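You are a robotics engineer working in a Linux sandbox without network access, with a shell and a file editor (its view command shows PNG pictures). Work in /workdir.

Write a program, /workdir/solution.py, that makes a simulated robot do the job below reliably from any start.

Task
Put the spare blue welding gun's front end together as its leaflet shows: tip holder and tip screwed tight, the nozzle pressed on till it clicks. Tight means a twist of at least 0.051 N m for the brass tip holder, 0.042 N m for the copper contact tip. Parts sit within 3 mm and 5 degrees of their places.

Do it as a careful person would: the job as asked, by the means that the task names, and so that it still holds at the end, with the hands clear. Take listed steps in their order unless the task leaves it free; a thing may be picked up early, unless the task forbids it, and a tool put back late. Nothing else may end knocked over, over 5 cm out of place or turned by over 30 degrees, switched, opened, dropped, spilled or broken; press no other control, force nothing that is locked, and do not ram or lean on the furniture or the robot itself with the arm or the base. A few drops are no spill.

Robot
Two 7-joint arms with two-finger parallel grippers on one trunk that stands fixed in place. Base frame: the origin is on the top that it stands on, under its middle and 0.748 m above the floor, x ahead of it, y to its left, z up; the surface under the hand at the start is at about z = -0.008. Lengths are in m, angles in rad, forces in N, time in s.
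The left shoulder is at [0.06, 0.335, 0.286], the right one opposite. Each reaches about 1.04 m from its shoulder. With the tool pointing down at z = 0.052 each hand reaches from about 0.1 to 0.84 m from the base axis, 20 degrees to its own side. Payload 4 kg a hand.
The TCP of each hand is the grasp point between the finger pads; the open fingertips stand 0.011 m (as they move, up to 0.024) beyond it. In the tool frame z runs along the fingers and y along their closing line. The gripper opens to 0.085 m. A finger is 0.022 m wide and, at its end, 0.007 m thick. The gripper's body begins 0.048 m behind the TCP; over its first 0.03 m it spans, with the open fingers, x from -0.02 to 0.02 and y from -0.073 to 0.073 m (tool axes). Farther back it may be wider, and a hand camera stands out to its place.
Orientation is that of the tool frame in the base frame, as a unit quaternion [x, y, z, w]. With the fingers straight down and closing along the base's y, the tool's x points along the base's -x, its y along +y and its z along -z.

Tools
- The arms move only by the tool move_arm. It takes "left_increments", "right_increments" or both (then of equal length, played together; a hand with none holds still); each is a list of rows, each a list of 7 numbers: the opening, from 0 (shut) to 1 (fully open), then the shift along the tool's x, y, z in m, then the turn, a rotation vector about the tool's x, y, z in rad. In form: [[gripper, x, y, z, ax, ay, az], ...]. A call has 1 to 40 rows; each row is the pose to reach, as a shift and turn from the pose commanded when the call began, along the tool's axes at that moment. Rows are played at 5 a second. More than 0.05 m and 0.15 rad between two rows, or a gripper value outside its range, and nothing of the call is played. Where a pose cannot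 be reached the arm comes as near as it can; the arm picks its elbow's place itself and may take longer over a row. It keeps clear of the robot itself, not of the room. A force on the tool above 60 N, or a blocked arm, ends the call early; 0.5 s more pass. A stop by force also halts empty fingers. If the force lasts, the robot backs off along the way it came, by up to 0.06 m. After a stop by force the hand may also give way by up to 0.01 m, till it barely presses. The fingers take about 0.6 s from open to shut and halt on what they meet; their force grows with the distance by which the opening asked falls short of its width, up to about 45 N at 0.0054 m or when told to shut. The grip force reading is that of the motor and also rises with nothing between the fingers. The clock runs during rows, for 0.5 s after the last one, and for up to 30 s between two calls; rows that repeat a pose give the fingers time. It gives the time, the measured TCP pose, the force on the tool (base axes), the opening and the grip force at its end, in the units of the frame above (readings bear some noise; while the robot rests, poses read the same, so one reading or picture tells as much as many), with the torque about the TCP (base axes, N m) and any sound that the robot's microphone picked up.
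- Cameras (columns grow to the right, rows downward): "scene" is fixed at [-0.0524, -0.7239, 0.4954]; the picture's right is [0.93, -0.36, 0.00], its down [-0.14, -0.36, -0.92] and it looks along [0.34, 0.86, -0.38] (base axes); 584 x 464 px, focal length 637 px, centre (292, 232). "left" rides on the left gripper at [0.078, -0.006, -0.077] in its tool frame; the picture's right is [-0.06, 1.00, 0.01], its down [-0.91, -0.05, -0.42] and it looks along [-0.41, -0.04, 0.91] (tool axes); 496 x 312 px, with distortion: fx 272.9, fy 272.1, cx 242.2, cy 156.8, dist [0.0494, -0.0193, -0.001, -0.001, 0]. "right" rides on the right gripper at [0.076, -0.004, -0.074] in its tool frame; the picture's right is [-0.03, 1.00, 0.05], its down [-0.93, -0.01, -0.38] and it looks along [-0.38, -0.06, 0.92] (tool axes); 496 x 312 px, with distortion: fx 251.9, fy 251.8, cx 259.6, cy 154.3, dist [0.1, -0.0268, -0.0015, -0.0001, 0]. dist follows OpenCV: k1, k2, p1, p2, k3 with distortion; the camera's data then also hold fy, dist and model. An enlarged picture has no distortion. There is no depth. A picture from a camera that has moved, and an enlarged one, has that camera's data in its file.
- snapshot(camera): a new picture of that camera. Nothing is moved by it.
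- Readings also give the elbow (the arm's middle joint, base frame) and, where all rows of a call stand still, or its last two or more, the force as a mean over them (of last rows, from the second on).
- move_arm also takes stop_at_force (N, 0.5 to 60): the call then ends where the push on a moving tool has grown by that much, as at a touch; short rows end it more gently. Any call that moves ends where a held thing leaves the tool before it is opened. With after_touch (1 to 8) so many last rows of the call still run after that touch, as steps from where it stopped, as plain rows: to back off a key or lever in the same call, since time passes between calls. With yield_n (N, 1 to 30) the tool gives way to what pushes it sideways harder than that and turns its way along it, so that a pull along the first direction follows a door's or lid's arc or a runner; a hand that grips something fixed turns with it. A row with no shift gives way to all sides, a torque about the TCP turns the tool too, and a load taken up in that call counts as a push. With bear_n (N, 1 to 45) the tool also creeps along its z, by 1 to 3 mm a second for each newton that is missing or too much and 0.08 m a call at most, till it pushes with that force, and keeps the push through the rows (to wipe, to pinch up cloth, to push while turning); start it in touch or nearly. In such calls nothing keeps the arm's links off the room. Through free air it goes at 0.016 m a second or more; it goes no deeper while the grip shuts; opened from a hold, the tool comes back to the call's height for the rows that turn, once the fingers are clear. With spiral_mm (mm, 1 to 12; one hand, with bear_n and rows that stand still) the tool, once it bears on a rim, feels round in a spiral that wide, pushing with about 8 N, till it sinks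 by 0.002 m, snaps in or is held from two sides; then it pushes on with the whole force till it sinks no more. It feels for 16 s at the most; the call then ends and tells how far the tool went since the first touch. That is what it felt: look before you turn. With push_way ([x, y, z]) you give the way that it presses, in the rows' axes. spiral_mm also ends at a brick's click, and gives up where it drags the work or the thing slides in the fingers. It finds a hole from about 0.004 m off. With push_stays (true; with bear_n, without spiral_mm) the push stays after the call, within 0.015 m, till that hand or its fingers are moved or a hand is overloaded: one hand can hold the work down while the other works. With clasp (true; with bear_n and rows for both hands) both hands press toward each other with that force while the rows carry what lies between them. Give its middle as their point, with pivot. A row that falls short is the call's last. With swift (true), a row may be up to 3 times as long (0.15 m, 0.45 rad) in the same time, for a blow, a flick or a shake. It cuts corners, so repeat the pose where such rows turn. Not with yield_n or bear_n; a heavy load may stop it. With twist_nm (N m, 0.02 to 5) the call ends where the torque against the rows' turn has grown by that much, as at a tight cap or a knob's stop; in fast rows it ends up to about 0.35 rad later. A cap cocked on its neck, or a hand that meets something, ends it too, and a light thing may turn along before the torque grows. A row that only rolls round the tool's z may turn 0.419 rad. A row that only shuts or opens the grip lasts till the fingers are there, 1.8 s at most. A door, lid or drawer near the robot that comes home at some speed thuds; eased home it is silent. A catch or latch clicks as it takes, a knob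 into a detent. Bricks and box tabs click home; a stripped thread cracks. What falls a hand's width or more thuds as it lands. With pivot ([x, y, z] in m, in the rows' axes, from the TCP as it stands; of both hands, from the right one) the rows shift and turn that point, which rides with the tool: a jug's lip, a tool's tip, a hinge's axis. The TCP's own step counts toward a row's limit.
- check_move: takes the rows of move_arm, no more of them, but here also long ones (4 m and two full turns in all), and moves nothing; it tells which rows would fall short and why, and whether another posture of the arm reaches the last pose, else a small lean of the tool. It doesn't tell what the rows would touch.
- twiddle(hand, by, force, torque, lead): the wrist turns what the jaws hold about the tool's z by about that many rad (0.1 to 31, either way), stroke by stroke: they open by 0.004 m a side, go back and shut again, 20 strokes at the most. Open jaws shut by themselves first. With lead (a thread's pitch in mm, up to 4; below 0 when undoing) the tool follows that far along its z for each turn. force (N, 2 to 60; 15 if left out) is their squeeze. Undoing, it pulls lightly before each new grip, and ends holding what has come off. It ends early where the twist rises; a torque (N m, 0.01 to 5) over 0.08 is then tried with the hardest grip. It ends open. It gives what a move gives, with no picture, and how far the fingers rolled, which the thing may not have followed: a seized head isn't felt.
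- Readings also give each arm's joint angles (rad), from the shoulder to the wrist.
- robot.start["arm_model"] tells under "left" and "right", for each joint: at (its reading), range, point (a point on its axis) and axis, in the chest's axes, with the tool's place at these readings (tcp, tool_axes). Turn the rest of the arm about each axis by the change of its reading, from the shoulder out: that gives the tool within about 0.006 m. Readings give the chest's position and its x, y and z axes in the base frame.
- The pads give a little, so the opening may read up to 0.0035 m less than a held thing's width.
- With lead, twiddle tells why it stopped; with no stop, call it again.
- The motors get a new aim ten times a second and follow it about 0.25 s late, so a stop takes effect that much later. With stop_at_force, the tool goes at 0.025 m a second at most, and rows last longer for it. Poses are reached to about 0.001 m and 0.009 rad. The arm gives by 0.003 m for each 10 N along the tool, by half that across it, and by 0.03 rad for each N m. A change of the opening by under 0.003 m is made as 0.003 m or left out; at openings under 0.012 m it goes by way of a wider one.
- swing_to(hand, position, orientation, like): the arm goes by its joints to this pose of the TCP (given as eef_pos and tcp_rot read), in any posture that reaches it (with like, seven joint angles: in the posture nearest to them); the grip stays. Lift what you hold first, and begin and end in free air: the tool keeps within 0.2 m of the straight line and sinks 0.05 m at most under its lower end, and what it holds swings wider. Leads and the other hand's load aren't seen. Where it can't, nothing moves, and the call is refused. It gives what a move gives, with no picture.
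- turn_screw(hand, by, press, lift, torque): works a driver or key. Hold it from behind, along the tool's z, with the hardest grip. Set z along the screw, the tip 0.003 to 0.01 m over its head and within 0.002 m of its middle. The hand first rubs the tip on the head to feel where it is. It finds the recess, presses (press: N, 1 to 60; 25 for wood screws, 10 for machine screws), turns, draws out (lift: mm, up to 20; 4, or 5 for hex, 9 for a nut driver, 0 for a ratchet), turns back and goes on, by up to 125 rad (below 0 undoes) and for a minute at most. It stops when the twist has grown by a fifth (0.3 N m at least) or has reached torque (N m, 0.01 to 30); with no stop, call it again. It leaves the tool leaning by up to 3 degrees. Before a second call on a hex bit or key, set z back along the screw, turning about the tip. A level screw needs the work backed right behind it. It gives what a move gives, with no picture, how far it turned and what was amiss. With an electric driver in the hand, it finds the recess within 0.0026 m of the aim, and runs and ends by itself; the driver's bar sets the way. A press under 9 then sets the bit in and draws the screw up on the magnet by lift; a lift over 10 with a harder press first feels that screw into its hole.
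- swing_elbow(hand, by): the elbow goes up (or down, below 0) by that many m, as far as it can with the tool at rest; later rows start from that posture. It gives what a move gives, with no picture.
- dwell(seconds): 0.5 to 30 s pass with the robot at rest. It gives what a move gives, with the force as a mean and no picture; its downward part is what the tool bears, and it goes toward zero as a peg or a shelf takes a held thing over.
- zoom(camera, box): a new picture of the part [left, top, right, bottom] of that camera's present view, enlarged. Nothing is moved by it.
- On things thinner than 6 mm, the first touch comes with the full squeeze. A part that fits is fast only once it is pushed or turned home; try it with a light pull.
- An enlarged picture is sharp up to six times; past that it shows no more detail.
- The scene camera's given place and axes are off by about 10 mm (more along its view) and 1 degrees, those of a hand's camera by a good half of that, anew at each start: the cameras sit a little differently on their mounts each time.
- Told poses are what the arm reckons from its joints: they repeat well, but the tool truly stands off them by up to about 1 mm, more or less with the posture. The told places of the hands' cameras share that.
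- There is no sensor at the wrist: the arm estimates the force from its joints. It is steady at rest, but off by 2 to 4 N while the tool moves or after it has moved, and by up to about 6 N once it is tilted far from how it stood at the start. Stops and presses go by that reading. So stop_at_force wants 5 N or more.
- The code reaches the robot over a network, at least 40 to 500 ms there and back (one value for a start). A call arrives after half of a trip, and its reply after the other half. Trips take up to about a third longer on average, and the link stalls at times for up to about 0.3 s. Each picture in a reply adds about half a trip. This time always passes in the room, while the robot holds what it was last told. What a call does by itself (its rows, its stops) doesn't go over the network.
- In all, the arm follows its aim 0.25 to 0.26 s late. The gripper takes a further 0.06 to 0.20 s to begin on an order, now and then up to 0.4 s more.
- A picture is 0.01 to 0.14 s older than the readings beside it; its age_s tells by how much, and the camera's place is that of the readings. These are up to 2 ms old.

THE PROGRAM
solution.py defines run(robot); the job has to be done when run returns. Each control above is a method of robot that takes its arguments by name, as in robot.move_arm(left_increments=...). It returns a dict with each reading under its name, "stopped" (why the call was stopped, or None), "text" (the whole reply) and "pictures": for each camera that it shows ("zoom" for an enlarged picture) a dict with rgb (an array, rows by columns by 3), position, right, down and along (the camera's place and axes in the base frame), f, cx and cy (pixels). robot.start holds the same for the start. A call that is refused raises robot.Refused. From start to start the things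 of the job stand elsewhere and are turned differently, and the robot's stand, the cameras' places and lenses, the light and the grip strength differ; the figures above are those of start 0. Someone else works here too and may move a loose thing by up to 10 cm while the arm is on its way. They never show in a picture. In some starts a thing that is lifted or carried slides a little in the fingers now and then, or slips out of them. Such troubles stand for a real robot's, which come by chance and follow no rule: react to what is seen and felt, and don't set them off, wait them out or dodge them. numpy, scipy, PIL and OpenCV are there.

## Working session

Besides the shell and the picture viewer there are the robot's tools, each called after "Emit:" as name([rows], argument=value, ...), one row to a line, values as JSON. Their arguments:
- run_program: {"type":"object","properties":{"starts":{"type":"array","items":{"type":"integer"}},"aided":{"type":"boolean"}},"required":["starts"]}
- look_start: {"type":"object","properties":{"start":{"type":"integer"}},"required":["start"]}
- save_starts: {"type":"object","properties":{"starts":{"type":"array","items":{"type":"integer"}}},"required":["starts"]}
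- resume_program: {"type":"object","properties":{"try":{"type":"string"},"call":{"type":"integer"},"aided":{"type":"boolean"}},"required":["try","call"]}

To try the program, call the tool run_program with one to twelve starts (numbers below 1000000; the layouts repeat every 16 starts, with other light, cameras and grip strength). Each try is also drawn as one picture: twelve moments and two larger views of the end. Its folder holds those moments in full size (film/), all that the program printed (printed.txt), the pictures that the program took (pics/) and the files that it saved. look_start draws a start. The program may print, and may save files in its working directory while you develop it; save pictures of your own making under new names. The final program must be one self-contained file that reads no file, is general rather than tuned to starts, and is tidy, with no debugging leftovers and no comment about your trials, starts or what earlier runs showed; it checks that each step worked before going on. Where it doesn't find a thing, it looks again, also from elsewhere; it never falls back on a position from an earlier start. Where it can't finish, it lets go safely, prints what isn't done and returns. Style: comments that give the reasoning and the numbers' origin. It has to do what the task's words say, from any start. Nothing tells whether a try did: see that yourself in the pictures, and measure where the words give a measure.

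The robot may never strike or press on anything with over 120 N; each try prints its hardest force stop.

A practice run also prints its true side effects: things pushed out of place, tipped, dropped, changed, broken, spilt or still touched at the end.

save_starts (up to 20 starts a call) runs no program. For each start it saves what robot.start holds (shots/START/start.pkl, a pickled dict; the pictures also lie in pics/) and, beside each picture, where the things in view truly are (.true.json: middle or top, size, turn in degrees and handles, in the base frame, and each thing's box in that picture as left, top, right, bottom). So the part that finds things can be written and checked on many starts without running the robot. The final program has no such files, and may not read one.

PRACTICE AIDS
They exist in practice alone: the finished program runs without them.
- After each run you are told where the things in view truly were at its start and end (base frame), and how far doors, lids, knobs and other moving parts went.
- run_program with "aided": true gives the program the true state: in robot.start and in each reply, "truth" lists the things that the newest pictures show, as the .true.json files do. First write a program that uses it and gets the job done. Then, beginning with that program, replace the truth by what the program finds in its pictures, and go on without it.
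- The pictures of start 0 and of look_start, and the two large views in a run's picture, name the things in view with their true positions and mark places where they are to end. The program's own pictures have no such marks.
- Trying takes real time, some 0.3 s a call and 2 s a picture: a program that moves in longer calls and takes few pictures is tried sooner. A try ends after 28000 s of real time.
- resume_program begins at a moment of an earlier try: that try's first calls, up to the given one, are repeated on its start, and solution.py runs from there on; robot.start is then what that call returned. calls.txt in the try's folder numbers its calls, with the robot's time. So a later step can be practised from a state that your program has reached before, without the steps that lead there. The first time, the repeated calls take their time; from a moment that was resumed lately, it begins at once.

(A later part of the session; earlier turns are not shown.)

```bash
cd /workdir && cat src/p5_gun.py src/p6_survey.py
```

```text
# ---------------------------------------------------------------- finding the gun

def blue_patches(view):
    """Middle and direction of each blue patch that is about as large as the gun's handle (110 x 35 mm)."""
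    blue = view.tints[..., 2] + view.tints[..., 1] / 2 < -0.35
    # The clamp's strap cuts the handle in two, so pieces up to 30 mm apart count as one.
    gap = int(30 * MM * view.f / view.position[2]) | 1
    labels, count = ndimage.label(cv2.dilate(blue.astype(np.uint8), np.ones((gap, gap), np.uint8)))
    for label in range(1, count + 1):
        points = view.on_level(np.argwhere(blue & (labels == label))[:, ::-1], 0.05)
        if len(points) > 60:
            spreads, directions = np.linalg.eigh(np.cov(points.T))
            if 12 * MM < np.sqrt(spreads[2]) < 60 * MM and 5 * MM < np.sqrt(spreads[1]) < 25 * MM:
                yield points.mean(0), directions[:, 2]


def look_down(arms, spot, reach, azimuth=0.0, spread=60 * MM):
    """Four views of a spot from high up: first the one from over it, where the hand stays, and three from round it."""
    shifts = np.vstack([spread * heading(0.4 + np.arange(3) * 2 * np.pi / 3), np.zeros(3)])
    hands = sorted(arms.hands, key=lambda hand: abs(hand.shoulder[1] - spot[1]) - 0.4 * (hand in arms.at_work))
    for pitch, hand in product((0, 0.25, -0.25, 0.45), hands):
        rotation = turn([0, pitch, 0]) @ tool_frame(azimuth)
        middle = hand.stand_off(spot, rotation, arms.HIGH + 0.08 - spot[2], row=-0.25) * [1, 1, 0] + UP * arms.HIGH
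        # With the wrist right over the shoulder, a small step would whip the whole arm round.
        aside = np.linalg.norm((middle - 0.31 * rotation[:, 2] - hand.shoulder)[:2]) > spread + 0.12
        if aside and all(hand.posture(middle + shift, rotation, 0.2) is not None for shift in shifts):
            arms.travel(hand, middle + shifts[0], rotation)
            views = []
            for shift in shifts:
                hand.move(middle + shift, opening=FULL_OPENING, step=40 * MM, hold=2)
                views.insert(0, hand.look(spot, reach))
            return views
    return []


def neck_beside(arms, handle, direction):
    """Look for the brass neck off either end of a blue patch.

    Gives its rough pose, the kit's rough size, the handle's place and the views, or None.
    """
    views = look_down(arms, handle + UP * 0.05, 0.12, (azimuth_of(direction) % np.pi) - np.pi / 2, 80 * MM)
    if not views:
        return None
    handle, direction = min(blue_patches(views[0]), key=lambda patch: np.linalg.norm(patch[0] - handle),
                            default=(handle, direction))
    places = grid(np.r_[-150:-55:2.5, 57.5:151:2.5], span(35, 2.5), [95, 105, 115, 125]) * MM
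    feet = handle * [1, 1, 0] + places @ turn(UP * azimuth_of(direction)).T
    scores = np.mean([outline_scores(NECK, view, feet, UP, 1.2 * MM) for view in views], 0)
    found = []
    for index in peaks(feet, scores, 10 * MM, 6):
        for size in (0.93, 1.0, 1.07):
            near = feet[index] + UP * NECK.height / 2 + grid(span(3, 0.75), span(3, 0.75), span(10, 2)) * MM
            found.append((*best_pose(NECK.scaled(size), views, near, [UP], 0.5 * MM), size))
    pose, score, size = max(found, key=lambda entry: entry[1])
    note('neck rough', pose.foot, score, size)
    return (pose, size, handle, views) if score > 0.25 else None


def find_gun(arms):
    """Calibrate both cameras, then try the blue things in view. The leaflet with its prints stands farthest."""
    uncalibrated, tried = list(arms.hands), []
    for ahead, aside, azimuth in ((0.36, 0.25, 0.0), (0.30, 0.42, 0.4), (0.48, 0.2, -0.3)):
        patches = []
        for hand in arms.hands:
            side = np.sign(hand.shoulder[1])
            arms.travel(hand, np.array([ahead, side * aside, 0.38]), tool_frame(side * azimuth, 0.08), alone=False)
            if hand in uncalibrated and hand.calibrate():
                uncalibrated.remove(hand)
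            patches += blue_patches(hand.look(hand.pose[0] * [1, 1, 0], 1.0))
        arms.at_work = list(arms.hands)
        if uncalibrated:
            continue
        tried.clear()
        for handle, direction in sorted(patches, key=lambda patch: np.hypot(patch[0][0], 0.4 * patch[0][1])):
            if all(np.linalg.norm(handle - other) > 0.04 for other in tried):
                tried.append(handle)
                found = neck_beside(arms, handle, direction)
                if found:
                    return found
    raise Trouble('the cameras did not find the finger pads' if uncalibrated else 'the blue gun was not found')


def measure_gun(arms):
    """Find the gun and measure its neck from close by. Gives the bench and the hand best placed to work there."""
    neck, size, handle, overview = find_gun(arms)
    arms.bench = rough = Bench(neck, size, handle)
    rough.take_in(overview)
    # The arms are at their most nimble about 0.47 m from the shoulder, half way through their reach.
    hand = min(arms.hands, key=lambda hand: max(abs(np.linalg.norm((place - hand.shoulder)[:2]) - 0.47)
                                                for place in (neck.foot, rough.middle)))
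    rotation, views = tool_frame(azimuth_of(neck.foot - hand.shoulder)), []
    arms.travel(hand, neck.at(0.1), rotation)
    for shift in ((0, 50, 0), (0, -50, 0), (45, 0, 0)):
        hand.move(neck.at(0.1) + rotation @ shift * MM, opening=FULL_OPENING, hold=2)
        views.append(hand.look(neck.at(20 * MM), 30 * MM))
    near = neck.at(NECK.height / 2) + grid(span(4, 0.8), span(4, 0.8), span(12, 1)) * MM
    neck, _, size = max(((*best_pose(NECK.scaled(size), views, near, [UP], 0.4 * MM), size)
                         for size in 1 + span(0.12, 0.02)), key=lambda entry: entry[1])
    neck, factor, support = fit_solid(NECK.scaled(size), views, neck, size=0.03)
    note('neck', neck.foot, size * factor, support)
    if support < 0.35:
        raise Trouble("the gun's neck could not be measured")
    arms.bench = Bench(neck, size * factor, handle)
    arms.bench.take_in(overview)
    return arms.bench, hand

# ---------------------------------------------------------------- surveying the bench

def edge_cloud(views, level):
    """Points in space on the edges that all views agree on, found by trying level after level."""
    def texture(view):
        image = np.log(view.rgb.astype(np.float32) + 20)
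        return cv2.GaussianBlur(image, (0, 0), 1.0) - cv2.GaussianBlur(image, (0, 0), 3.0)

    first, textures = views[0], [texture(view) for view in views]
    gx, gy = first.slopes
    strength = np.sqrt((gx * gx + gy * gy).sum(2))
    ridge = (strength >= cv2.dilate(strength, np.ones((1, 3)))) | (strength >= cv2.dilate(strength, np.ones((3, 1))))
    # A faint edge near a strong one, such as a thing's shadow, would be given that one's height.
    edge = ridge & (strength > 6) & (strength > 0.7 * cv2.dilate(strength, np.ones((5, 5))))
    edge &= strength > 0.35 * cv2.dilate(strength, np.ones((21, 21)))
    # Even steps in 1 / distance are even steps in the picture: about a third of a pixel.
    heights = first.position[2] - 1 / np.linspace(*1 / (first.position[2] - level - np.array([-0.012, 0.22])), 240)
    corners = (grid([0, 1], [0, 1]) * first.size).astype(np.float32)
    energy = cv2.blur(np.abs(textures[0]).sum(2), (7, 7))[edge]
    misfits = []
    for height in heights:
        total = 0
        for view, other in zip(views[1:], textures[1:]):
            warp = cv2.getPerspectiveTransform(view.project(first.on_level(corners, height)).astype(np.float32), corners)
            total = total + cv2.absdiff(cv2.warpPerspective(other, warp, tuple(first.size)), textures[0])
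        misfits.append(cv2.blur(cv2.transform(total, np.ones((1, 3))), (7, 7))[edge] / (energy * (len(views) - 1)))
    misfits = np.array(misfits)
    best, least = misfits.argmin(0), misfits.min(0)
    rival = np.where(np.abs(np.arange(len(heights))[:, None] - best) > 8, misfits, np.inf).min(0)
    sure = (least < 0.6) & (least < 0.65 * rival)
    points = first.on_level(np.argwhere(edge)[sure, ::-1], heights[best[sure]])
    points = points[points[:, 2] > level + 4 * MM]
    # Chance matches come alone; a true edge has company.
    points = points[cKDTree(points).query_ball_point(points, 4 * MM, return_length=True) >= 5]
    cell = np.where(points[:, 2:] > level + 0.07, 12 * MM, 3 * MM)
    return points[np.unique(np.round(points / cell) * cell, axis=0, return_index=True)[1]]


def find_board(views, bench):
    """The square board that the picture's edges suit best, and the share of its rim that is on edges."""
    height, half = bench.level + BOARD_HEIGHT * bench.scale, np.full(2, BOARD_SIDE * bench.scale / 2)
    middle = views[0].on_level(views[0].size / 2, height)
    step, options = half[0] / 50, []
    steps = span(0.21, step)
    for azimuth in np.radians(np.arange(0, 90, 1.5)):
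        frame = turn(UP * azimuth)
        places = (middle + grid(steps, steps, [0]) @ frame.T).reshape(len(steps), len(steps), 3)
        along = views[0].agreement(views[0].project(places), views[0].normals(middle, frame[:, 0]), 1.5)
        sides = [np.roll(cv2.blur(np.maximum(sign * along, 0), size), shift, axis)
                 for sign, size, axis in ((1, (1, 101), 1), (-1, (101, 1), 0)) for shift in (-50, 50)]
        # Roots, so that four faint sides beat two glaring ones.
        score = np.sqrt(np.maximum(sides, 0)).mean(0)[50:-50, 50:-50]
        options.append((score.max(), Slab(places[50:-50, 50:-50].reshape(-1, 3)[score.argmax()], azimuth, half)))
    return max(options, key=lambda option: option[0])[1].fitted(views)


def lying_axes(solid, azimuths):
    """The axes of a solid on its side: it tips till its middle is lowest."""
    rise = min(span(0.25, 0.005), key=solid.middle_height)
    return heading(azimuths) * np.sqrt(1 - rise ** 2) + UP * rise


def busy_pixels(view):
    """Every other pixel that has edges of several directions round it; bare wood and straight rims have none."""
    field = view.edge_field(0.5)
    strength = np.linalg.norm(field, axis=2, keepdims=True)
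    blur = 7 * MM * view.pixels_per_metre(view.on_level(view.size / 2, 0))
    near = cv2.GaussianBlur(np.dstack([strength, field]) * strength, (0, 0), blur)
    uv = grid(np.arange(8, view.size[0] - 8, 2), np.arange(8, view.size[1] - 8, 2))
    return uv[sample(near[..., 0] - np.hypot(near[..., 1], near[..., 2]), uv) > 0.015]


def likeness(part, view):
    """For each pixel: 1 within the part's range of colours, falling to 0 outside it. Glare may hide any colour."""
    tints = view.tints - [np.median(view.tints[..., 0]), 0, 0]
    low, high = np.array(part.colour).T
    excess = np.maximum(np.maximum(low - tints, tints - high), 0) / [0.2, 0.07, 0.08]
    return np.maximum(np.exp(-(excess ** 2).sum(2) / 2), 0.8 * (view.rgb.max(2) > 215)).astype(np.float32)


def coils(solid, view, pose):
    """How much of the solid's wall is covered with edges that run round its axis."""
    points = solid.wall(pose)
    normals = view.normals(points, unit(np.cross(pose.axis, points - pose.foot)))
    return view.agreement(view.project(points), normals, 0.6 * MM * view.pixels_per_metre(pose.foot)).mean()


def sightings(part, views, bench):
    """Poses in which these views may show the part, standing or lying, each with a score from 0 to 1."""
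    solid, first, found = part.solid, views[0], []
    colours = [likeness(part, view) for view in views]
    uv = busy_pixels(first)
    uv = uv[sample(cv2.blur(colours[0], (21, 21)), uv) > 0.1]
    floors = bench.level + np.array([0, PLATE_HEIGHT, BOARD_HEIGHT]) * bench.scale
    lying = lying_axes(solid, np.radians(np.arange(0, 180 if part.reversible else 360, 12)))
    for axes, sunk, swivel in ((UP[None], part.sunk, 0), (lying, 0, 0.14)) if len(uv) else ():
        heights = floors + solid.middle_height(axes[0, 2]) - sunk
        middles, scores = first.on_level(uv, heights.mean()), []
        for axis in axes:
            feet = middles - axis * solid.height / 2
            walls = feet[:, None] + solid.wall(Pose(np.zeros(3), axis))[::5]
            scores.append(outline_scores(solid, first, feet, axis, 0.9 * MM)
                          * sample(colours[0], first.project(walls)).mean(1))
        scores = np.array(scores)
        # One view can't tell on which floor a thing is, nor a flat ring from a tall one; all four can.
        for index in peaks(middles, scores.max(0), 6 * MM, 12):
            near = np.vstack([first.on_level(uv[index] + grid(span(3, 0.75), span(3, 0.75)), z) for z in heights])
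            turned = turn(UP * span(swivel, 0.07)[:, None]) @ axes[scores[:, index].argmax()]
            pose, score = best_pose(solid, views, near, turned, 0.4 * MM)
            shares = [sample(colour, view.project(solid.wall(pose))) for view, colour in zip(views, colours)]
            found.append((score * float(np.mean(shares)), pose))
    return sorted(found, key=lambda sighting: -sighting[0])


def refine(solid, views, pose, shifts, tilt):
    """Search round a pose, coarsely and then finely. Gives the best pose and its score.

    A body on a flat floor either stands or lies, so another slant has to fit clearly better to be believed.
    """
    upright = pose.axis[2] > 0.7

    def resting(axis, reach, step):
        return [UP] if upright else lying_axes(solid, azimuth_of(axis) + span(reach, step / 2))

    options = []
    for axes_round, merit in ((resting, 1.15), (axes_near, 1.0))[:2 if tilt else 1]:
        rough, _ = best_pose(solid, views, pose.at(solid.height / 2) + shifts, axes_round(pose.axis, tilt, 0.15), 0.6 * MM)
        near = rough.at(solid.height / 2) + grid(span(1.2, 0.4), span(1.2, 0.4), span(2.4, 0.6)) * MM
        fine, score = best_pose(solid, views, near, axes_round(rough.axis, 0.1, 0.05), 0.2 * MM)
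        options.append((merit * score, fine, score))
    return max(options, key=lambda option: option[0])[1:]


def scan(arms, spot, azimuth=0.0, afresh=False):
    """Look down on a spot and enter the clutter, the board and the missing parts there on the bench.

    afresh: something has moved, so what was known of the parts in view no longer counts.
    """
    bench = arms.bench
    views = look_down(arms, spot * [1, 1, 0] + UP * bench.level, 0.135, azimuth)
    if not views:
        return
    bench.take_in(views)
    if bench.board is None or afresh:
        board, support = find_board(views, bench)
        bench.board = board if support > 0.6 and in_all(views[:1], board.rim()[0], 0).mean() > 0.8 else bench.board
    if afresh:
        bench.places = {part: pose for part, pose in bench.places.items() if not in_all(views, pose.foot, 25)}
    # The spring has no colour of its own and passes for any ring, so it gets what the others leave.
    for part in sorted(bench.loose, key=lambda part: part.coiled):
        if part not in bench.places:
            confirm(part, views, arms.at_work[0], bench)


def confirm(part, views, hand, bench):
    """Enlarge the likeliest sightings of a part in turn, and enter the first that bears the closer look."""
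    solid, tried = part.solid, list(bench.mistaken[part])
    for score, pose in sightings(part, views, bench):
        middle = pose.at(solid.height / 2)
        if score < 0.13 or len(tried) >= len(bench.mistaken[part]) + 3:
            return
        if bench.taken(middle) or any(np.linalg.norm(middle - other) < 8 * MM for other in tried):
            continue
        tried.append(middle)
        close = hand.look(middle, 30 * MM + solid.height / 3)
        along = frame_round(unit(middle - close.position))
        shifts = grid(span(2, 1), span(2, 1), span(6, 2)) * MM @ along.T
        pose, _ = refine(solid, [close, close, *views[1:]], pose, shifts, 0.45)
        outline = outline_scores(solid, close, pose.foot[None], pose.axis, 0.3 * MM)[0]
        colour = sample(likeness(part, close), close.project(solid.wall(pose))).mean()
        note('confirm', part.name, score, outline, colour, pose.at(solid.height / 2), pose.axis, truth_gap(part, pose))
        # The spring's slanting ends blur its outline, and any grey block has its colour; its coils give it away.
        if colour > 0.35 and (outline > 0.25 and coils(solid, close, pose) > 0.3 if part.coiled else outline > 0.33):
            bench.places[part] = pose
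            return
```

```bash
cd /workdir && cat src/p7_grasp.py
```

```text
# ---------------------------------------------------------------- choosing a grip
# The fingers always close along a level line. A part that is held by its sides then has its axis in
# the tool's x-z plane, and some lean of the tool sets it upright, whether it stood or lay before.

CLEARANCE = 4 * MM     # between each open pad and the part
LIFT = 22 * MM         # straight up, this frees the nozzle from its 16 mm peg and the tip from its hole
STAND_BACK = 50 * MM   # from the grip, along the fingers, for the last look at a part
DETOUR = 3.0           # the cost of a grip that doesn't serve at the neck, so that the part must be taken twice


@dataclass(frozen=True)
class Grasp:
    hand: Hand
    position: np.ndarray
    rotation: np.ndarray
    axis: np.ndarray   # of the part, toward the end that is to be on top
    width: float       # of the part between the pads
    opening: float
    direct: bool       # whether the part can go onto the neck in this grip

    def hover(self, part, pose):
        """The TCP's place with the fingertips well short of the part."""
        nearest = ((skin(part.solid, pose) - self.position) @ self.rotation[:, 2]).min()
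        return self.position - self.rotation[:, 2] * (STAND_BACK + max(10 * MM - nearest, 0))


def pad_reach(held):
    """The height, on a held part, of the pads' lowest corner."""
    return ((grid([-11, 11], [0], [-13, 24.2]) * MM - held.foot) @ held.axis).min()


def release_height(part, held):
    """Where on the neck a part is let go. Pads that reach beyond a ring stop short of the one below."""
    return part.seat + part.proud + max(1.5 * MM - pad_reach(held), 0)


def upright_lean(axis):
    """The lean of the tool that sets this axis (in the tool frame) upright."""
    return np.arctan2(axis[0], -axis[2])


def holds(part, axis, by_ends):
    """Poses of a part with this axis between the pads, each with a cost that is near 0 for a firm, central hold."""
    if by_ends:
        contacts = heading(np.arange(40) * np.pi / 20) @ frame_round(axis).T * (part.solid.radius - 1 * MM)
        length = np.pi * part.solid.radius
    else:
        length = part.flank[1] - part.flank[0]
        contacts = np.linspace(-length / 2, length / 2, 40)[:, None] * axis
    middles = grid(span(12, 2), [0], np.arange(6, 34, 1.0)) * MM
    x, _, z = np.moveaxis(middles[:, None] + contacts, 2, 0)
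    # A contact counts from 1 mm inside the pad's border, and fully from 4 mm.
    inside = np.minimum(11 * MM - np.abs(x), 24 * MM - z)
    gripped = np.clip((inside - 1 * MM) / (3 * MM), 0, 1).mean(1) * length
    costs = 4 * MM / np.clip(gripped, 1 * MM, 18 * MM) + 15 * np.abs(middles[:, 0]) - 2 * middles[:, 2]
    options = [(cost, Pose(middle - axis * np.mean(part.flank), axis))
               for cost, middle in zip(costs[gripped > 3.5 * MM], middles[gripped > 3.5 * MM])]
    return [option for option in options if by_ends or pad_reach(option[1]) >= part.keep]


def strain(hand, space, positions, rotation):
    """A cost for working at these places that grows toward the joints' limits; infinite out of reach."""
    postures = [hand.posture(position, rotation) for position in positions]
    if any(joints is None or not space.clears_forearm(hand, joints) for joints in postures):
        return np.inf
    if any(np.linalg.norm(positions[-1] - place) < 0.04 and np.abs(rotation - axes).max() < 0.15 for place, axes in hand.denied):
        return np.inf
    postures = np.array(postures)
    spare = np.minimum(postures - hand.limits[:, 0], hand.limits[:, 1] - postures).min()
    # With the wrist straight, its first and last joints line up and a small move needs a large turn of both.
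    spare = min(spare, np.abs(postures[:, 5]).min())
    return 2 * max(0.3 - spare, 0) + 0.04 * np.abs(postures[0, [4, 6]]).sum() + 0.2 * np.ptp(postures, axis=0).max()


def viewing_place(neck, stack, rotation, front):
    """The TCP's place from which the camera sees a stack past the hand, which reaches that far beyond the TCP."""
    depth = front + abs(rotation[2, 2]) * stack.height / 2 + stack.radius + 20 * MM
    return neck.at(stack.height / 2) - rotation @ [(5 + 20 * max(rotation[2, 0], 0)) * MM, 0, depth]


def plan_mounting(arms, hand, part, held):
    """The cost and the tool's azimuth of the best way to put a part, held like that, on the neck."""
    bench, lean, best = arms.bench, upright_lean(held.axis), (np.inf, None)
    space, boxes = arms.space(hand, without=NECK), bulk(hand, 2 * part.solid.radius, (part, held))
    for azimuth in np.arange(24) * np.pi / 12 if abs(lean) < 1.9 else ():
        rotation = tool_frame(azimuth, lean)
        places = [bench.neck.at(height) - rotation @ held.foot
                  for height in (release_height(part, held), bench.stack.height + 15 * MM)]
        places.append(viewing_place(bench.neck, bench.stack, rotation, boxes[-1, 4]))
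        room = min(space.room(hand.boxes(2 * (part.solid.radius + CLEARANCE)), place, rotation) for place in places)
        cost = 0.25 * abs(lean) + max(1 - room, 0)
        if room > 0.3 and cost < best[0]:
            best = min(best, (cost + strain(hand, space, places, rotation), azimuth), key=lambda option: option[0])
    return best


def plan_grasp(arms, part, pose, hands, settled=None):
    """The best grasp of a part, or None. Of the hands, the first is preferred; so is the rotation settled on before."""
    solid, options, mountings = part.solid, [], {}
    spaces = {hand: arms.space(hand, without=part) for hand in hands}
    ways_up = [pose, Pose(pose.at(solid.height), -pose.axis)][:1 + (part.reversible and pose.axis[2] < 0.7)]
    azimuths = azimuth_of(pose.axis) + np.arange(24) * np.pi / 12
    for azimuth, lean, way in product(azimuths, np.radians([0, 8, -8, 18, -18, 28, -28, 38, 50]), ways_up):
        rotation = tool_frame(azimuth, lean)
        axis = way.axis @ rotation
        by_ends = part.reversible and abs(axis[1]) > 0.96
        skew = np.hypot(axis[0], axis[2]) if by_ends else abs(axis[1])
        grips = holds(part, axis, by_ends) if skew < 0.3 else []
        if not grips:
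            continue
        opening = 2 * solid.radius * np.hypot(axis[0], axis[2]) + solid.height * abs(axis[1]) + 2 * CLEARANCE
        firmest = min(grips, key=lambda grip: grip[0])[1]
        for rank, hand in enumerate(hands):
            key = hand, round(upright_lean(axis) / 0.1)
            if not by_ends and key not in mountings:
                mountings[key] = plan_mounting(arms, hand, part, firmest)[0]
            mounting = DETOUR if by_ends else min(mountings[key], DETOUR)
            grasp = Grasp(hand, way.foot - rotation @ firmest.foot, rotation, way.axis,
                          solid.height if by_ends else 2 * solid.radius_at(np.mean(part.flank)), opening, mounting < DETOUR)
            base = strain(hand, spaces[hand], [grasp.position, grasp.hover(part, pose)], rotation)
            base += mounting + 0.15 * rank + 0.25 * abs(lean) + 2 * skew
            if settled is not None and (rank or np.linalg.norm(turn_vector(settled.T @ rotation)) > 0.13):
                base += 0.25
            if base < np.inf:
                options += [(base + cost, grasp, way.foot - rotation @ held.foot) for cost, held in grips]
    least, best = np.inf, None
    for cost, grasp, position in sorted(options, key=lambda option: option[0]):
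        if cost >= least:
            break
        space, boxes = spaces[grasp.hand], grasp.hand.boxes(grasp.opening, grasp.width)
        room = space.room(boxes, position, grasp.rotation)
        if room > 0.3:
            room = min(room, space.room(boxes, position + UP * LIFT, grasp.rotation))
            cost += 2.5 * max(1 - room, 0) ** 2
        if room > 0.3 and cost < least:
            least, best = cost, replace(grasp, position=position)
            noted = room
    if best: note('grasp', part.name, best.hand.name, 'cost', least, 'room', noted, 'az', azimuth_of(best.rotation[:, 0]), 'lean', np.arcsin(best.rotation[2, 0]), 'mid', (pose.at(solid.height / 2) - best.position) @ best.rotation * 1e3, best.direct)
    return best


def plan_overhead(arms, height):
    """The hand and the upright rotation that suit work on the neck up to that height best."""
    neck, options = arms.bench.neck, []
    for hand in arms.hands:
        rotation = tool_frame(azimuth_of(neck.foot - hand.shoulder))
        cost = strain(hand, arms.space(hand), [neck.at(height - 0.04), neck.at(height)], rotation)
        options.append((cost + 0.5 * (hand not in arms.at_work), hand, rotation))
    return min(options, key=lambda option: option[0])[1:]


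def free_places(arms, hand, rotation):
    """Poses of the TCP, best first, that set the held part on bare bench at the slant that it has at this rotation."""
    bench, (part, held) = arms.bench, hand.load
    space = arms.space(hand)
    gaps = np.array([(np.linalg.norm(space.points[:, :2] - spot[:2], axis=1) - space.radii).min() for spot in bench.seen])
    merits = np.minimum(gaps, 0.07) - 0.1 * np.linalg.norm(bench.seen - bench.middle, axis=1)
    for index, swivel in product(peaks(bench.seen, merits, 0.05, 6), np.radians([0, 45, -45, 90, -90, 135, -135, 180])):
        turned = turn(UP * swivel) @ rotation
        middle = bench.seen[index] + UP * part.solid.middle_height((turned @ held.axis)[2])
        position = middle - turned @ held.at(part.solid.height / 2)
        if gaps[index] > 0.03 and strain(hand, space, [position, position + UP * 0.06], turned) < 0.4:
            yield position, turned
```

```bash
cd /workdir && cat src/p8_job.py; cat dev/dbg.py dev/off.py dev/ed.py dev/mk.sh dev/lg.sh dev/vm.py
```

```text
# ---------------------------------------------------------------- the job

SQUEEZE = 4 * MM       # the opening asked falls short of a part by this much: a grip of some 35 N
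TOUCH = 10.0           # N; a guarded move ends at this force, well over the 4 N that the estimate is off by
LEEWAY = 1.8 * MM      # a part this near its seat counts as home; the task allows 3 mm


def sight_hold(hand, near, slide, swivel):
    """Look at the held part, searching that far round a pose in the tool frame.

    Gives the pose that suits the picture best, its score, and the score right by the pose given.
    """
    solid, (position, rotation) = hand.load[0].solid, hand.pose
    pose = near.carried_by(position, rotation)
    middle, closing = pose.at(solid.height / 2), rotation[:, 1]
    view = hand.look(middle, 16 * MM + solid.height / 2)
    along = unit((middle - view.position) @ rotation * [1, 0, 1]) @ rotation.T
    frame = np.array([np.cross(closing, along), closing, along])
    found, _ = best_pose(solid, [view], middle + grid(span(slide, 0.25 * MM), [0], span(slide, MM)) @ frame,
                         turn(span(swivel, 0.05)[:, None] * closing) @ pose.axis, 0.25 * MM)
    fine = grid(span(0.4, 0.1), span(0.4, 0.2), span(1, 0.5)) * MM @ frame
    (found, score), (_, unmoved) = (best_pose(solid, [view], start.at(solid.height / 2) + fine,
                                              turn(span(0.03, 0.015)[:, None] * closing) @ start.axis, 0.15 * MM)
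                                    for start in (found, pose))
    return found.seen_from(position, rotation), score, unmoved


class Job:
    """Takes the parts one by one from the bench to the gun."""

    def __init__(self, arms):
        self.arms = arms
        self.bench, self.main = measure_gun(arms)
        self.pick_rotation, self.first_sight, self.searches = None, None, 0
        # Wide looks for tall things to either side, then three closer ones for the parts.
        for aside in (0.15, -0.15):
            self.bench.take_in(look_down(arms, self.bench.neck.foot * [1, 1, 0] + [0.12, aside, 0], 0.25))
        for ahead in (0.02, -0.14, 0.18):
            scan(arms, self.bench.middle + [ahead, 0, 0])

    def fit(self, part):
        """Get one part onto the gun and home, starting over from wherever it is after each mishap."""
        last_seen, on_neck = None, False
        for _ in range(12):
            try:
                if on_neck and part not in self.bench.places and self.drive_home(part):
                    break
                on_neck = False
                if part not in self.bench.places:
                    self.search(part, last_seen)
                hand, direct = self.pick_up(part)
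                if direct:
                    on_neck, last_seen = True, self.bench.neck.foot
                    self.put_on_neck(hand, part)
                else:
                    self.set_down(hand, regrip=True)
            except Trouble as trouble:
                print(f'{part.name}: {trouble}')
                note('TROUBLE', part.name, trouble)
                last_seen = trouble.place if isinstance(trouble, Lost) else last_seen
                self.let_go()
        else:
            raise Trouble(f'the {part.name} could not be fitted')
        self.bench.loose.remove(part)
        self.bench.stack = stacked(self.bench.stack, part, part.seat)

    def let_go(self):
        for hand in self.arms.hands:
            if hand.load:
                self.set_down(hand)

    # -- looking

    def search(self, part, last_seen):
        """Look for a part where it was last seen, then all round the gun, from other sides than before."""
        bench = self.bench
        spots = [bench.middle + [ahead, aside, 0] for aside in (0, 0.3, -0.3) for ahead in (0.04, -0.12, 0.2)]
        if last_seen is not None:
            spots = [last_seen, *sorted(spots, key=lambda spot: np.linalg.norm(spot - last_seen))]
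        self.searches += 1
        for spot in spots:
            scan(self.arms, spot + 0.025 * heading(2.4 * self.searches), 0.3 * np.sin(2.4 * self.searches), afresh=True)
            if part in bench.places:
                return
        bench.mistaken[part].clear()
        raise Trouble('it is nowhere to be seen')

    def views_round(self, hand, target, reach):
        """Pictures of a target from where the hand is and from up to two places beside, for depth. It comes back."""
        home, rotation = hand.aim
        space, boxes = self.arms.space(hand), bulk(hand, hand.width, hand.load)
        wanted, views = min(space.room(boxes, home, rotation), 1), []
        for shift in np.array([(-30, 40, 0), (-30, -40, 0), (0, 40, -10), (0, -40, -10), (-45, 0, -10), (25, 0, -25)]):
            place = home + rotation @ shift * MM
            way = np.vstack([np.linspace(hand.aim[0], place, 5), np.linspace(place, home, 4)])
            if (len(views) < 2 and hand.posture(place, rotation, 0.03) is not None
                    and all(space.room(boxes, point, rotation) >= 0.9 * wanted for point in way)):
                hand.move(place, hold=2)
                views.append(hand.look(target, reach))
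        hand.move(home, hold=2)
        return [hand.look(target, reach), *views]

    def measure_part(self, hand, part):
        """Measure a loose part closely, with the arm in the posture in which it is about to take it."""
        bench, solid, pose = self.bench, part.solid, self.bench.places[part]
        middle = pose.at(solid.height / 2)
        views = self.views_round(hand, middle, 28 * MM + solid.height / 4)
        found, score = refine(solid, views, pose, grid(span(5, 1), span(5, 1), span(6, 1.5)) * MM, 0.15)
        note('measure', part.name, score, (found.at(solid.height / 2) - middle) * 1e3, found.axis, truth_gap(part, found))
        if score < 0.2:
            del bench.places[part]
            raise Lost('it is no longer where it was seen', middle)
        upright = found.axis[2] > 0.9999
        bench.places[part] = fit_solid(solid, views, found, tilt=1e-6 if upright else 0.02, size=0.005)[0]
        if bench.board and abs(bench.board.outside(middle)) < 35 * MM:
            bench.board = bench.board.fitted(views)[0]
        if abs(bench.plate.outside(middle)) < 35 * MM:
            bench.plate = bench.plate.fitted(views)[0]
        note('fitted', truth_gap(part, bench.places[part]))

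    def measure_hold(self, hand):
        """See whether the held part has slid or swivelled between the pads, and keep how it sits now.

        Only the change since the first sight counts, so that what the outline has wrong drops out.
        """
        part, held = hand.load
        middle = part.solid.height / 2
        sight, score, unmoved = sight_hold(hand, self.first_sight, 12 * MM, 0.3)
        shift = (sight.at(middle) - self.first_sight.at(middle)) * [1, 0, 1]
        swivel = np.arcsin(np.cross(self.first_sight.axis, sight.axis)[1])
        note('hold', part.name, unmoved, score, shift * 1e3, swivel, 'down', -UP @ hand.pose[1], hold_gap(hand))
        if unmoved < 0.65 * score:
            axis = turn([0, swivel * (abs(swivel) > 0.06 and not part.coiled), 0]) @ held.axis
            hand.load, self.first_sight = (part, Pose(held.at(middle) + shift - axis * middle, axis)), sight
            note('slid', hold_gap(hand))

    def measure_neck(self, hand):
        """The neck's pose as this arm, in its present posture, reckons it."""
        bench, stack = self.bench, self.bench.stack
        views = self.views_round(hand, bench.neck.at(stack.height * 0.55), 15 * MM + 0.3 * stack.height)
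        found, score = refine(stack, views, bench.neck, grid(span(4, 1), span(4, 1), span(3, 1)) * MM, 0)
        if score < 0.15:
            raise Trouble('the neck does not look as it should')
        # The rings lie loose, up to a millimetre off centre, so only what stands out over them counts.
        rings = [part.seat + part.solid.height for part in bench.mistaken if part.reversible and part not in bench.loose]
        neck, _, support = fit_solid(stack, views, found, above=max(rings, default=-1.0) + 0.5 * MM)
        note('neck', score, support, (found.foot - bench.neck.foot) * 1e3, (neck.foot - bench.neck.foot) * 1e3)
        return neck

    def find_on_neck(self, hand, plumb, part):
        """Look at the neck from above. Gives the part's pose on it, or None if it isn't there."""
        neck, stack, solid = self.bench.neck, self.bench.stack, part.solid
        top = neck.at(stack.height + solid.height)
        # Leaning the tool brings the wrist nearer to the shoulder or farther off, where the reach calls for it.
        poses = [(top - rotation[:, 2] * 40 * MM, rotation)
                 for rotation in (tool_frame(azimuth_of(plumb[:, 0]), lean) for lean in (0, 0.2, -0.2, 0.4))]
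        self.arms.travel(hand, *next((pose for pose in poses if hand.posture(*pose, 0.3) is not None), poses[0]))
        hand.move(opening=50 * MM)
        views = self.views_round(hand, neck.at(part.seat + solid.height / 2 + 5 * MM), 25 * MM + solid.height / 4)
        rises = np.arange(-3, (stack.height - part.seat) / MM + 1)
        pose, score = refine(solid, views, Pose(neck.at(part.seat), UP), grid(span(1, 1), span(1, 1), rises) * MM, 0.05)
        bare, clad = (best_pose(whole, views, neck.at(whole.height / 2) + grid(*[span(1.6, 0.4)] * 3) * MM, [UP], 0.3 * MM)[1]
                      for whole in (stack, stacked(stack, part, (pose.foot - neck.foot)[2])))
        note('on neck', part.name, score, clad - bare, 'excess', ((pose.foot - neck.foot)[2] - part.seat) * 1e3, pose.axis, truth_gap(part, pose))
        # Some of the stack's own edges may pass for the part's, but then the whole fits worse with it than without.
        return pose if score + clad - bare > 0.18 else None

    # -- handling

    def pick_up(self, part):
        """Grip a loose part and lift it. Gives the hand, and whether that grip serves at the neck."""
        arms, bench = self.arms, self.bench
        grasp = plan_grasp(arms, part, bench.places[part], [self.main, arms.other(self.main)])
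        for _ in range(3):
            if grasp is None:
                bench.mistaken[part].append(bench.places[part].at(part.solid.height / 2))
                raise Lost('there is no room for the fingers round it', bench.places.pop(part).foot)
            hand, rotation = grasp.hand, grasp.rotation
            arms.travel(hand, grasp.hover(part, bench.places[part]), rotation, opening=grasp.opening)
            self.measure_part(hand, part)
            grasp = plan_grasp(arms, part, bench.places[part], [hand, arms.other(hand)], settled=rotation)
            if grasp and grasp.hand is hand and np.linalg.norm(turn_vector(rotation.T @ grasp.rotation)) < 0.3:
                break
        else:
            raise Lost('no grip bears a closer look', bench.places.pop(part).foot)
        pose = bench.places.pop(part)
        hover = grasp.hover(part, pose)
        hand.move(hover, grasp.rotation, opening=grasp.opening)
        stopped = hand.move(grasp.position, step=5 * MM, hold=2, stop_at_force=TOUCH)['stopped']
        if stopped or np.linalg.norm(hand.pose[0] - grasp.position) > 2 * MM:
            hand.move(hover, grasp.rotation)
            raise Lost('something is in the way of the fingers', pose.foot)
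        held = pose.seen_from(*hand.pose)
        hand.move(opening=grasp.width - SQUEEZE, hold=5)
        if abs(hand.width - grasp.width + 0.8 * MM) > 1.8 * MM:
            hand.move(opening=grasp.opening, hold=4)
            hand.move(hover)
            raise Lost('the fingers did not close on it', pose.foot)
        if pose.axis @ grasp.axis < 0:
            held = Pose(held.at(part.solid.height), -held.axis)
        # The pads have centred it between them and turned it flat against them.
        axis = unit(held.axis * ([0, 1, 0] if abs(held.axis[1]) > 0.7 else [1, 0, 1]))
        hand.load = part, Pose(held.at(part.solid.height / 2) * [1, 0, 1] - axis * part.solid.height / 2, axis)
        self.pick_rotation = grasp.rotation
        self.first_sight, score, _ = sight_hold(hand, hand.load[1], 3 * MM, 0.15)
        note('first', part.name, score, _, (self.first_sight.at(part.solid.height / 2) - hand.load[1].at(part.solid.height / 2)) * 1e3, np.cross(axis, self.first_sight.axis)[1], hold_gap(hand))
        hand.move(grasp.position + UP * LIFT, step=6 * MM)
        return hand, grasp.direct

    def set_down(self, hand, regrip=False):
        """Put the held part on bare bench the way it was found; with regrip, where a grip for the neck can be had."""
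        part, held = hand.load
        hands = [self.main, self.arms.other(self.main)]
        for position, rotation in free_places(self.arms, hand, self.pick_rotation):
            grasp = regrip and plan_grasp(self.arms, part, held.carried_by(position, rotation), hands)
            if not regrip or grasp and grasp.direct:
                break
        else:
            raise Trouble('there is no free place to set it down')
        self.arms.travel(hand, position + UP * 25 * MM, rotation)
        self.lower(hand, position - UP * 1 * MM)
        self.bench.places[part] = held.carried_by(position, rotation)
        self.release(hand, part.solid.height + 15 * MM)

    @staticmethod
    def lower(hand, position):
        """Go down to a place or to a touch. Tells whether it got there."""
        return not hand.move(position, step=4 * MM, hold=2, stop_at_force=TOUCH)['stopped']

    @staticmethod
    def release(hand, rise):
        hand.load = None
        hand.move(opening=hand.width + 2.5 * CLEARANCE, hold=5)
        hand.move(hand.aim[0] + UP * rise, step=10 * MM)

    def put_on_neck(self, hand, part):
        """Thread the held part onto the neck as far as it goes by itself, and let go."""
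        arms, bench = self.arms, self.bench
        for attempt in range(3):
            azimuth = plan_mounting(arms, hand, part, hand.load[1])[1]
            if azimuth is None:
                raise Trouble('in this grip it cannot be brought to the neck')
            rotation = tool_frame(azimuth, upright_lean(hand.load[1].axis))
            arms.travel(hand, viewing_place(bench.neck, bench.stack, rotation, bulk(hand, 0, hand.load)[-1, 4]), rotation)
            neck = self.measure_neck(hand)
            self.measure_hold(hand)
            held = hand.load[1]
            rotation = tool_frame(azimuth, upright_lean(held.axis))
            base = neck.foot - rotation @ held.foot
            goal, gate = release_height(part, held), base + UP * (bench.stack.height + 10 * MM)
            if hand.aim[0][2] < gate[2]:
                hand.move([*hand.aim[0][:2], gate[2]], rotation, hold=0)
            hand.move(gate, rotation, step=15 * MM, hold=2)
            arms.link.sounds = ''
            self.lower(hand, base + UP * (goal - 0.5 * MM))
            # A thread has to be met. Any other part can't fall off once the neck is well inside it.
            enough = goal + 2 * MM if part.pitch else bench.stack.height - max(8 * MM, 0.45 * part.solid.height)
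            if attempt and (hand.pose[0] - base)[2] > enough:
                hand.move(bear_n=TOUCH, spiral_mm=2.5, push_way=(-UP @ rotation).tolist(), hold=3)
            note('lowered', part.name, 'short', ((hand.pose[0] - base)[2] - goal) * 1e3, truth_gap(part, held.carried_by(*hand.pose)))
            if (hand.pose[0] - base)[2] <= enough:
                # Let go of, the nozzle would lean; so it is pressed on at once, if it is held from above.
                if part.clicks and rotation[2, 2] < -0.95:
                    self.press(hand)
                self.release(hand, bench.stack.height + part.solid.height - part.seat - pad_reach(held))
                return
            hand.move(gate, rotation, step=6 * MM)
        raise Trouble('it does not go onto the neck')

    def drive_home(self, part):
        """Screw or press a part that rests on the neck till it is seen to be home. False if it isn't there."""
        neck, height, tight = self.bench.neck, part.solid.height, False
        width = 2 * part.solid.radius_at(np.mean(part.flank))
        for _ in range(4):
            hand, plumb = plan_overhead(self.arms, part.seat + part.proud + height + 35 * MM)
            pose = self.find_on_neck(hand, plumb, part)
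            if pose is None:
                return False
            rest = (pose.foot - neck.foot)[2]
            if rest < part.seat + LEEWAY and (tight if part.pitch else self.clicked() or not part.clicks):
                return True
            if pose.axis[2] < 0.999 and not part.pitch:
                # Pads that close along its lean set it straight.
                swivel = (azimuth_of(pose.axis) - azimuth_of(plumb[:, 0])) % np.pi - np.pi / 2
                plumb = turn(UP * swivel) @ plumb
            hand.move(pose.foot + UP * (height + 32 * MM), plumb, opening=width + 2 * CLEARANCE + 0.2 * height, hold=4)
            depth = max(part.keep + 3 * MM, part.flank[1] - 20 * MM, 3 * MM)
            if not self.lower(hand, pose.foot + UP * (depth + fingertip(width))):
                raise Trouble('the fingers do not get round it on the neck')
            if part.pitch:
                tight = self.screw(hand, part)
            elif part.clicks:
                self.press(hand)
            else:
                hand.move(opening=width - SQUEEZE, hold=5)
                self.lower(hand, hand.aim[0] - UP * (rest - part.seat))
            self.release(hand, height + 10 * MM)
        raise Trouble('it does not go home')

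    @staticmethod
    def screw(hand, part):
        """Turn the part between the fingers. Tells whether the twist rose as it does when a thread is tight."""
        for _ in range(3):
            reply = hand.link.call('twiddle', hand=hand.name, by=31, lead=part.pitch, torque=part.torque)
            hand.aim, hand.opening = hand.pose, hand.width
            if reply['stopped']:
                return 'twist' in reply['stopped'] or 'too hard' in reply['stopped']
        return False

    def press(self, hand):
        """Push the nozzle down harder and harder till it clicks. If the pads slide on it, the palm takes over."""
        hand.move(opening=0.0, hold=5)
        down = (-UP @ hand.aim[1]).tolist()
        for force in (20, 32, 45):
            hand.move(bear_n=force, push_way=down, hold=12)
            if self.clicked():
                return
        # A fit may take 42 N, and the arm's estimate may be 6 N over the truth.
        hand.move(hand.aim[0] - UP * 30 * MM, step=1 * MM, stop_at_force=52)

    def clicked(self):
        return 'snap' in self.arms.link.sounds or 'click' in self.arms.link.sounds


def run(robot):
    arms, job = Arms(robot), None
    try:
        job = Job(arms)
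        for part in list(job.bench.loose):
            job.fit(part)
            print(f'{part.name}: in place')
    except Trouble as trouble:
        left = job.bench.loose if job else KIT
        print(f'Stopped: {trouble}. Not done: {", ".join(part.name for part in left)}.')
    for hand in list(arms.at_work):
        arms.withdraw(hand)

# ---- dev only
import pickle, sys, time
np.set_printoptions(suppress=True,linewidth=170,precision=4)
TRUTH={}; NPIC=[0]; LOG=open('log.txt','w')
def note(*a):
    print('  #',*[round(float(x),4) if isinstance(x,(float,np.floating)) else x for x in a],file=LOG,flush=True)
_look=Hand.look
def _look2(self,target,reach):
    v=_look(self,target,reach); NPIC[0]+=1; v.n=NPIC[0]
    pickle.dump(dict(rgb=v.rgb,f=v.f,cx=v.centre[0]+.5,cy=v.centre[1]+.5,position=v.position,rotation=v.rotation,grey=v.grey,tool=self.pose,width=self.width,hand=self.name,told=self.told_mount,mount=self.mount,target=target,truth=dict(TRUTH),who=sys._getframe(1).f_code.co_name),open(f'v{v.n:03d}.pkl','wb'))
    return v
Hand.look=_look2
class Spy:
    def __init__(s,r): s.r=r; s.start=r.start; s.Refused=r.Refused; s.n=0; s.note(r.start)
    def note(s,o):
        for t in o.get('truth') or []:
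            TRUTH[t['name'].split()[-1]]=dict(t,n=s.n); TRUTH[t['name']+str(np.round(t['centre'][:2],2))]=t
    def __getattr__(s,k):
        def f(**kw):
            s.n+=1
            try: o=getattr(s.r,k)(**kw)
            except s.r.Refused as e: print(s.n,k,'REFUSED',e,file=LOG,flush=True); raise
            s.note(o)
            h=kw.get('hand') or kw.get('camera') or ('left' if 'left_increments' in kw else 'right')
            fr=sys._getframe(1); who=[]
            while fr and len(who)<2:
                if fr.f_code.co_name not in('call','move','swing','look','_look2'): who.append(fr.f_code.co_name)
                fr=fr.f_back
            who='<'.join(who)
            x={a:b for a,b in kw.items() if a not in('left_increments','right_increments','hand','camera','like','orientation','position','box','push_way')}
            extra={a:b for a,b in o.items() if not a.startswith(('left_','right_','chest','stopped')) and a not in('text','truth','pictures','time') and b is not None and 'joints allow' not in a}
            if 'time' in o: print(s.n,o['time'],k[:5],h[0],who,x or '',[round(c*1e3,1) for c in o[h+'_eef_pos']],'F',o[h+'_force'],'w',round(o[h+'_width']*1e3,1),(o['stopped'] or '')[:75],str(extra or '')[:200],file=LOG,flush=True)
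            else: print(s.n,k,h[0],who,'v%d'%(NPIC[0]+1) if k=='zoom' else o['text'][:150],file=LOG,flush=True)
            return o
        return f

def truth_gap(part,pose):
    t=TRUTH.get(part.name.split()[-1])
    return '' if t is None else f"gap {((pose.at(part.solid.height/2)-t['centre'])*1e3).round(1)} tilt {t['tilt']}"
_run=run
def run(robot):
    t0=time.process_time()
    try: _run(Spy(robot))
    finally: print('cpu',round(time.process_time()-t0),'pics',NPIC[0])
_pg=plan_grasp; NPG=[0]
def plan_grasp(arms,part,pose,hands,settled=None):
    B=arms.bench; NPG[0]+=1; sl=lambda s: s and (s.top,s.azimuth,s.half); parts=list(B.mistaken)
    pickle.dump(dict(neck=B.neck.foot,scale=B.scale,back=B.backward,places={parts.index(p):(q.foot,q.axis) for p,q in B.places.items()},board=sl(B.board),plate=sl(B.plate),clutter=B.clutter,seen=B.seen,
        stack=(B.stack.outer,B.stack.bore),part=parts.index(part),pose=(pose.foot,pose.axis),hands=[h.name for h in hands],mounts={h.name:h.mount for h in hands},settled=settled),open(f'g{NPG[0]:02d}.pkl','wb'))
    t=time.process_time(); g=_pg(arms,part,pose,hands,settled); note('plan',NPG[0],g is not None,time.process_time()-t); return g
def hold_gap(hand):
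    part,held=hand.load; t=TRUTH.get(part.name.split()[-1])
    return '' if t is None else f"toolgap {((held.at(part.solid.height/2)-(t['centre']-hand.pose[0])@hand.pose[1])*1e3).round(1)} tilt {t['tilt']}"
import glob,pickle,time,sys
for f in sorted(glob.glob('/workdir/src/p*.py')): exec(compile(open(f).read(),f,'exec'))
np.set_printoptions(suppress=True,linewidth=170,precision=4)
VERB=[False]
def note(*a):
    if VERB[0]: print('  #',*[round(float(x),4) if isinstance(x,(float,np.floating)) else x for x in a])
def load(f):
    d=pickle.load(open(f,'rb')); v=View(d,d['position'],d['rotation'],d.get('grey',np.ones(3)*50)); v.tool=d['tool']; v.width=d['width']; v.d=d; return v
def overlay(view,P=None,sc=2,gamma=0.7,col=(0,255,255),im=None):
    if im is None: im=cv2.resize((255*(view.rgb/255.)**gamma).astype('u1'),None,fx=sc,fy=sc,interpolation=cv2.INTER_CUBIC)
    if P is not None:
        for (u,v),c in zip((view.project(P)+.5)*sc,np.broadcast_to(col,(len(P),3))):
            if 0<=u<im.shape[1] and 0<=v<im.shape[0]: im[int(v),int(u)]=c
    return im
def mosaic(ims,cols,name='tmp/a.png'):
    h=max(i.shape[0] for i in ims);w=max(i.shape[1] for i in ims)
    M=np.zeros((h*-(-len(ims)//cols),w*cols,3),'u1')
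    for k,i in enumerate(ims): M[k//cols*h:k//cols*h+i.shape[0],k%cols*w:k%cols*w+i.shape[1]]=i
    cv2.imwrite(name,M[...,::-1])
def views_of(run):
    A=[load(f) for f in sorted(glob.glob(f'/workdir/runs/{run}/v*.pkl'))]
    if run.startswith('019'):
        import os
        cache=f'/workdir/runs/{run}/mounts.pkl'
        if not os.path.exists(cache):
            M={}
            for h in('left','right'):
                C=[v for v in A if v.d['who']=='calibrate' and v.d['hand']==h]; M[h]=fit_mount({v:v.width for v in C},C[0].d['told'])[0]
            pickle.dump(M,open(cache,'wb'))
        M=pickle.load(open(cache,'rb'))
        for v in A:
            e,a=v.d['mount']; Rt=v.d['rotation']@a.T; pt=v.d['position']-Rt@e; e,a=v.d['mount']=M[v.d['hand']]; v.position,v.rotation=pt+Rt@e,Rt@a
    return A
KS={0:.988,1:1.022,2:.99,3:1.06,4:.986,5:1.012,6:.982,7:1.048,8:.971,9:.972,10:.928,11:1.037,12:1.075,13:1.075,14:.98,15:1.045}
LV={0:-8,1:-7.4,2:0,3:-7.4,4:-2.2,5:-8.6,6:-8,7:-5.4,8:-3,9:-4.4,10:-5,11:-9.3,12:0,13:-3,14:-5.3,15:-1}
def truth_gap(*a): return ''
class Fake:
    start=pickle.load(open('/workdir/shots/0/start.pkl','rb')); Refused=Exception
def state(f):
    d=pickle.load(open(f,'rb')); A=Arms(Fake); B=A.bench=Bench(Pose(d['neck'],UP),d['scale'],d['neck']+d['back']); parts=list(B.loose)
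    B.places={parts[k]:Pose(*v) for k,v in d['places'].items()}; B.board=d['board'] and Slab(*d['board']); B.plate=Slab(*d['plate']); B.clutter=d['clutter']; B.seen=d['seen']; B.stack=Solid(*d['stack'],1.0)
    H={h.name:h for h in A.hands}
    for n,m in d['mounts'].items(): H[n].mount=m
    return A,parts[d['part']],Pose(*d['pose']),[H[n] for n in d['hands']],d['settled']
def scale_of(run): return pickle.load(open(f'/workdir/runs/{run}/g01.pkl','rb'))['scale']
import re
def tiles_of(run):
    A=views_of(run); ns=[int(m) for m in re.findall(r'look_down<scan v(\d+)',open(f'/workdir/runs/{run}/log.txt').read())]
    return [[A[n-1] for n in ns[i:i+4]][::-1] for i in range(0,len(ns),4)]
def confirms(run):
    n=None
    for l in open(f'/workdir/runs/{run}/log.txt'):
        m=re.search(r'confirm<scan v(\d+)',l)
        if m: n=int(m.group(1))
        if '# confirm' in l:
            name=re.search(r'confirm ([a-z ]+) ',l).group(1); a=[np.array(x.split(),float) for x in re.findall(r'\[([^\]]*)\]',l)]
            nums=[float(x) for x in l.split(name)[1].split('[')[0].split()]
            yield name,n,nums,a[0],unit(a[1]),(np.linalg.norm(a[2]) if len(a)>2 else -1)
def hold_gap(*a): return ''
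def sub(f,a,b,n=1):
    f='/workdir/src/'+f; import glob; f=glob.glob(f+'*')[0]; s=open(f).read()
    assert s.count(a)>=1,(f,a[:60]); assert n==0 or s.count(a)==n,(f,a[:60],s.count(a))
    open(f,'w').write(s.replace(a,b))
def between(f,a,b,new):
    """replace from a up to (not incl.) b"""
    import glob; f=glob.glob('/workdir/src/'+f+'*')[0]; s=open(f).read()
    i=s.index(a); j=s.index(b,i+1) if b else len(s)
    open(f,'w').write(s[:i]+new+s[j:])
#!/bin/bash
# mk.sh [script...] : build solution.py from src + dbg + scripts
cd /workdir; cat src/p*.py dev/dbg.py "$@" > solution.py; python3 -m py_compile solution.py
#!/bin/bash
# lg.sh RUN [from to] : condensed log
grep -v "zoom\|views_round\|look_down\|travel<\|calibrate" /workdir/runs/$1*/log.txt -h | sed "s/{'stop_at_force': 10.0}/G/; s/move_ //; s/<fit//; s/<put_on_neck//; s/<drive_home//" | cut -c1-${W:-200} | sed -n "${2:-1},${3:-999}p"
# vm.py dir cols scale n n n : montage of saved views
import sys,pickle,cv2,numpy as np,glob
d,cols,sc=sys.argv[1],int(sys.argv[2]),float(sys.argv[3]); ns=[]
if not d.startswith('runs'): d=sorted(glob.glob('/workdir/runs/'+(d if '_' in d else '*_start'+d)))[-1]
for a in sys.argv[4:]:
    ns+=list(range(int(a.split('-')[0]),int(a.split('-')[-1])+1))
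ims=[]
for n in ns:
    try: v=pickle.load(open(f'{d}/v{n:03d}.pkl','rb'))
    except FileNotFoundError: continue
    im=cv2.resize((255*(v['rgb']/255.)**0.7).astype('u1'),None,fx=sc,fy=sc,interpolation=cv2.INTER_CUBIC if sc>1 else cv2.INTER_AREA)
    cv2.putText(im,f"{n} {v['hand'][0]} {v['who']}",(3,12),0,0.4,(255,255,0),1); ims.append(im)
h,w=ims[0].shape[:2]; M=np.zeros((h*-(-len(ims)//cols),w*cols,3),'u1')
for k,i in enumerate(ims): M[k//cols*h:k//cols*h+i.shape[0],k%cols*w:k%cols*w+i.shape[1]]=i[:h,:w]
cv2.imwrite('/workdir/tmp/a.png',M[...,::-1])
```

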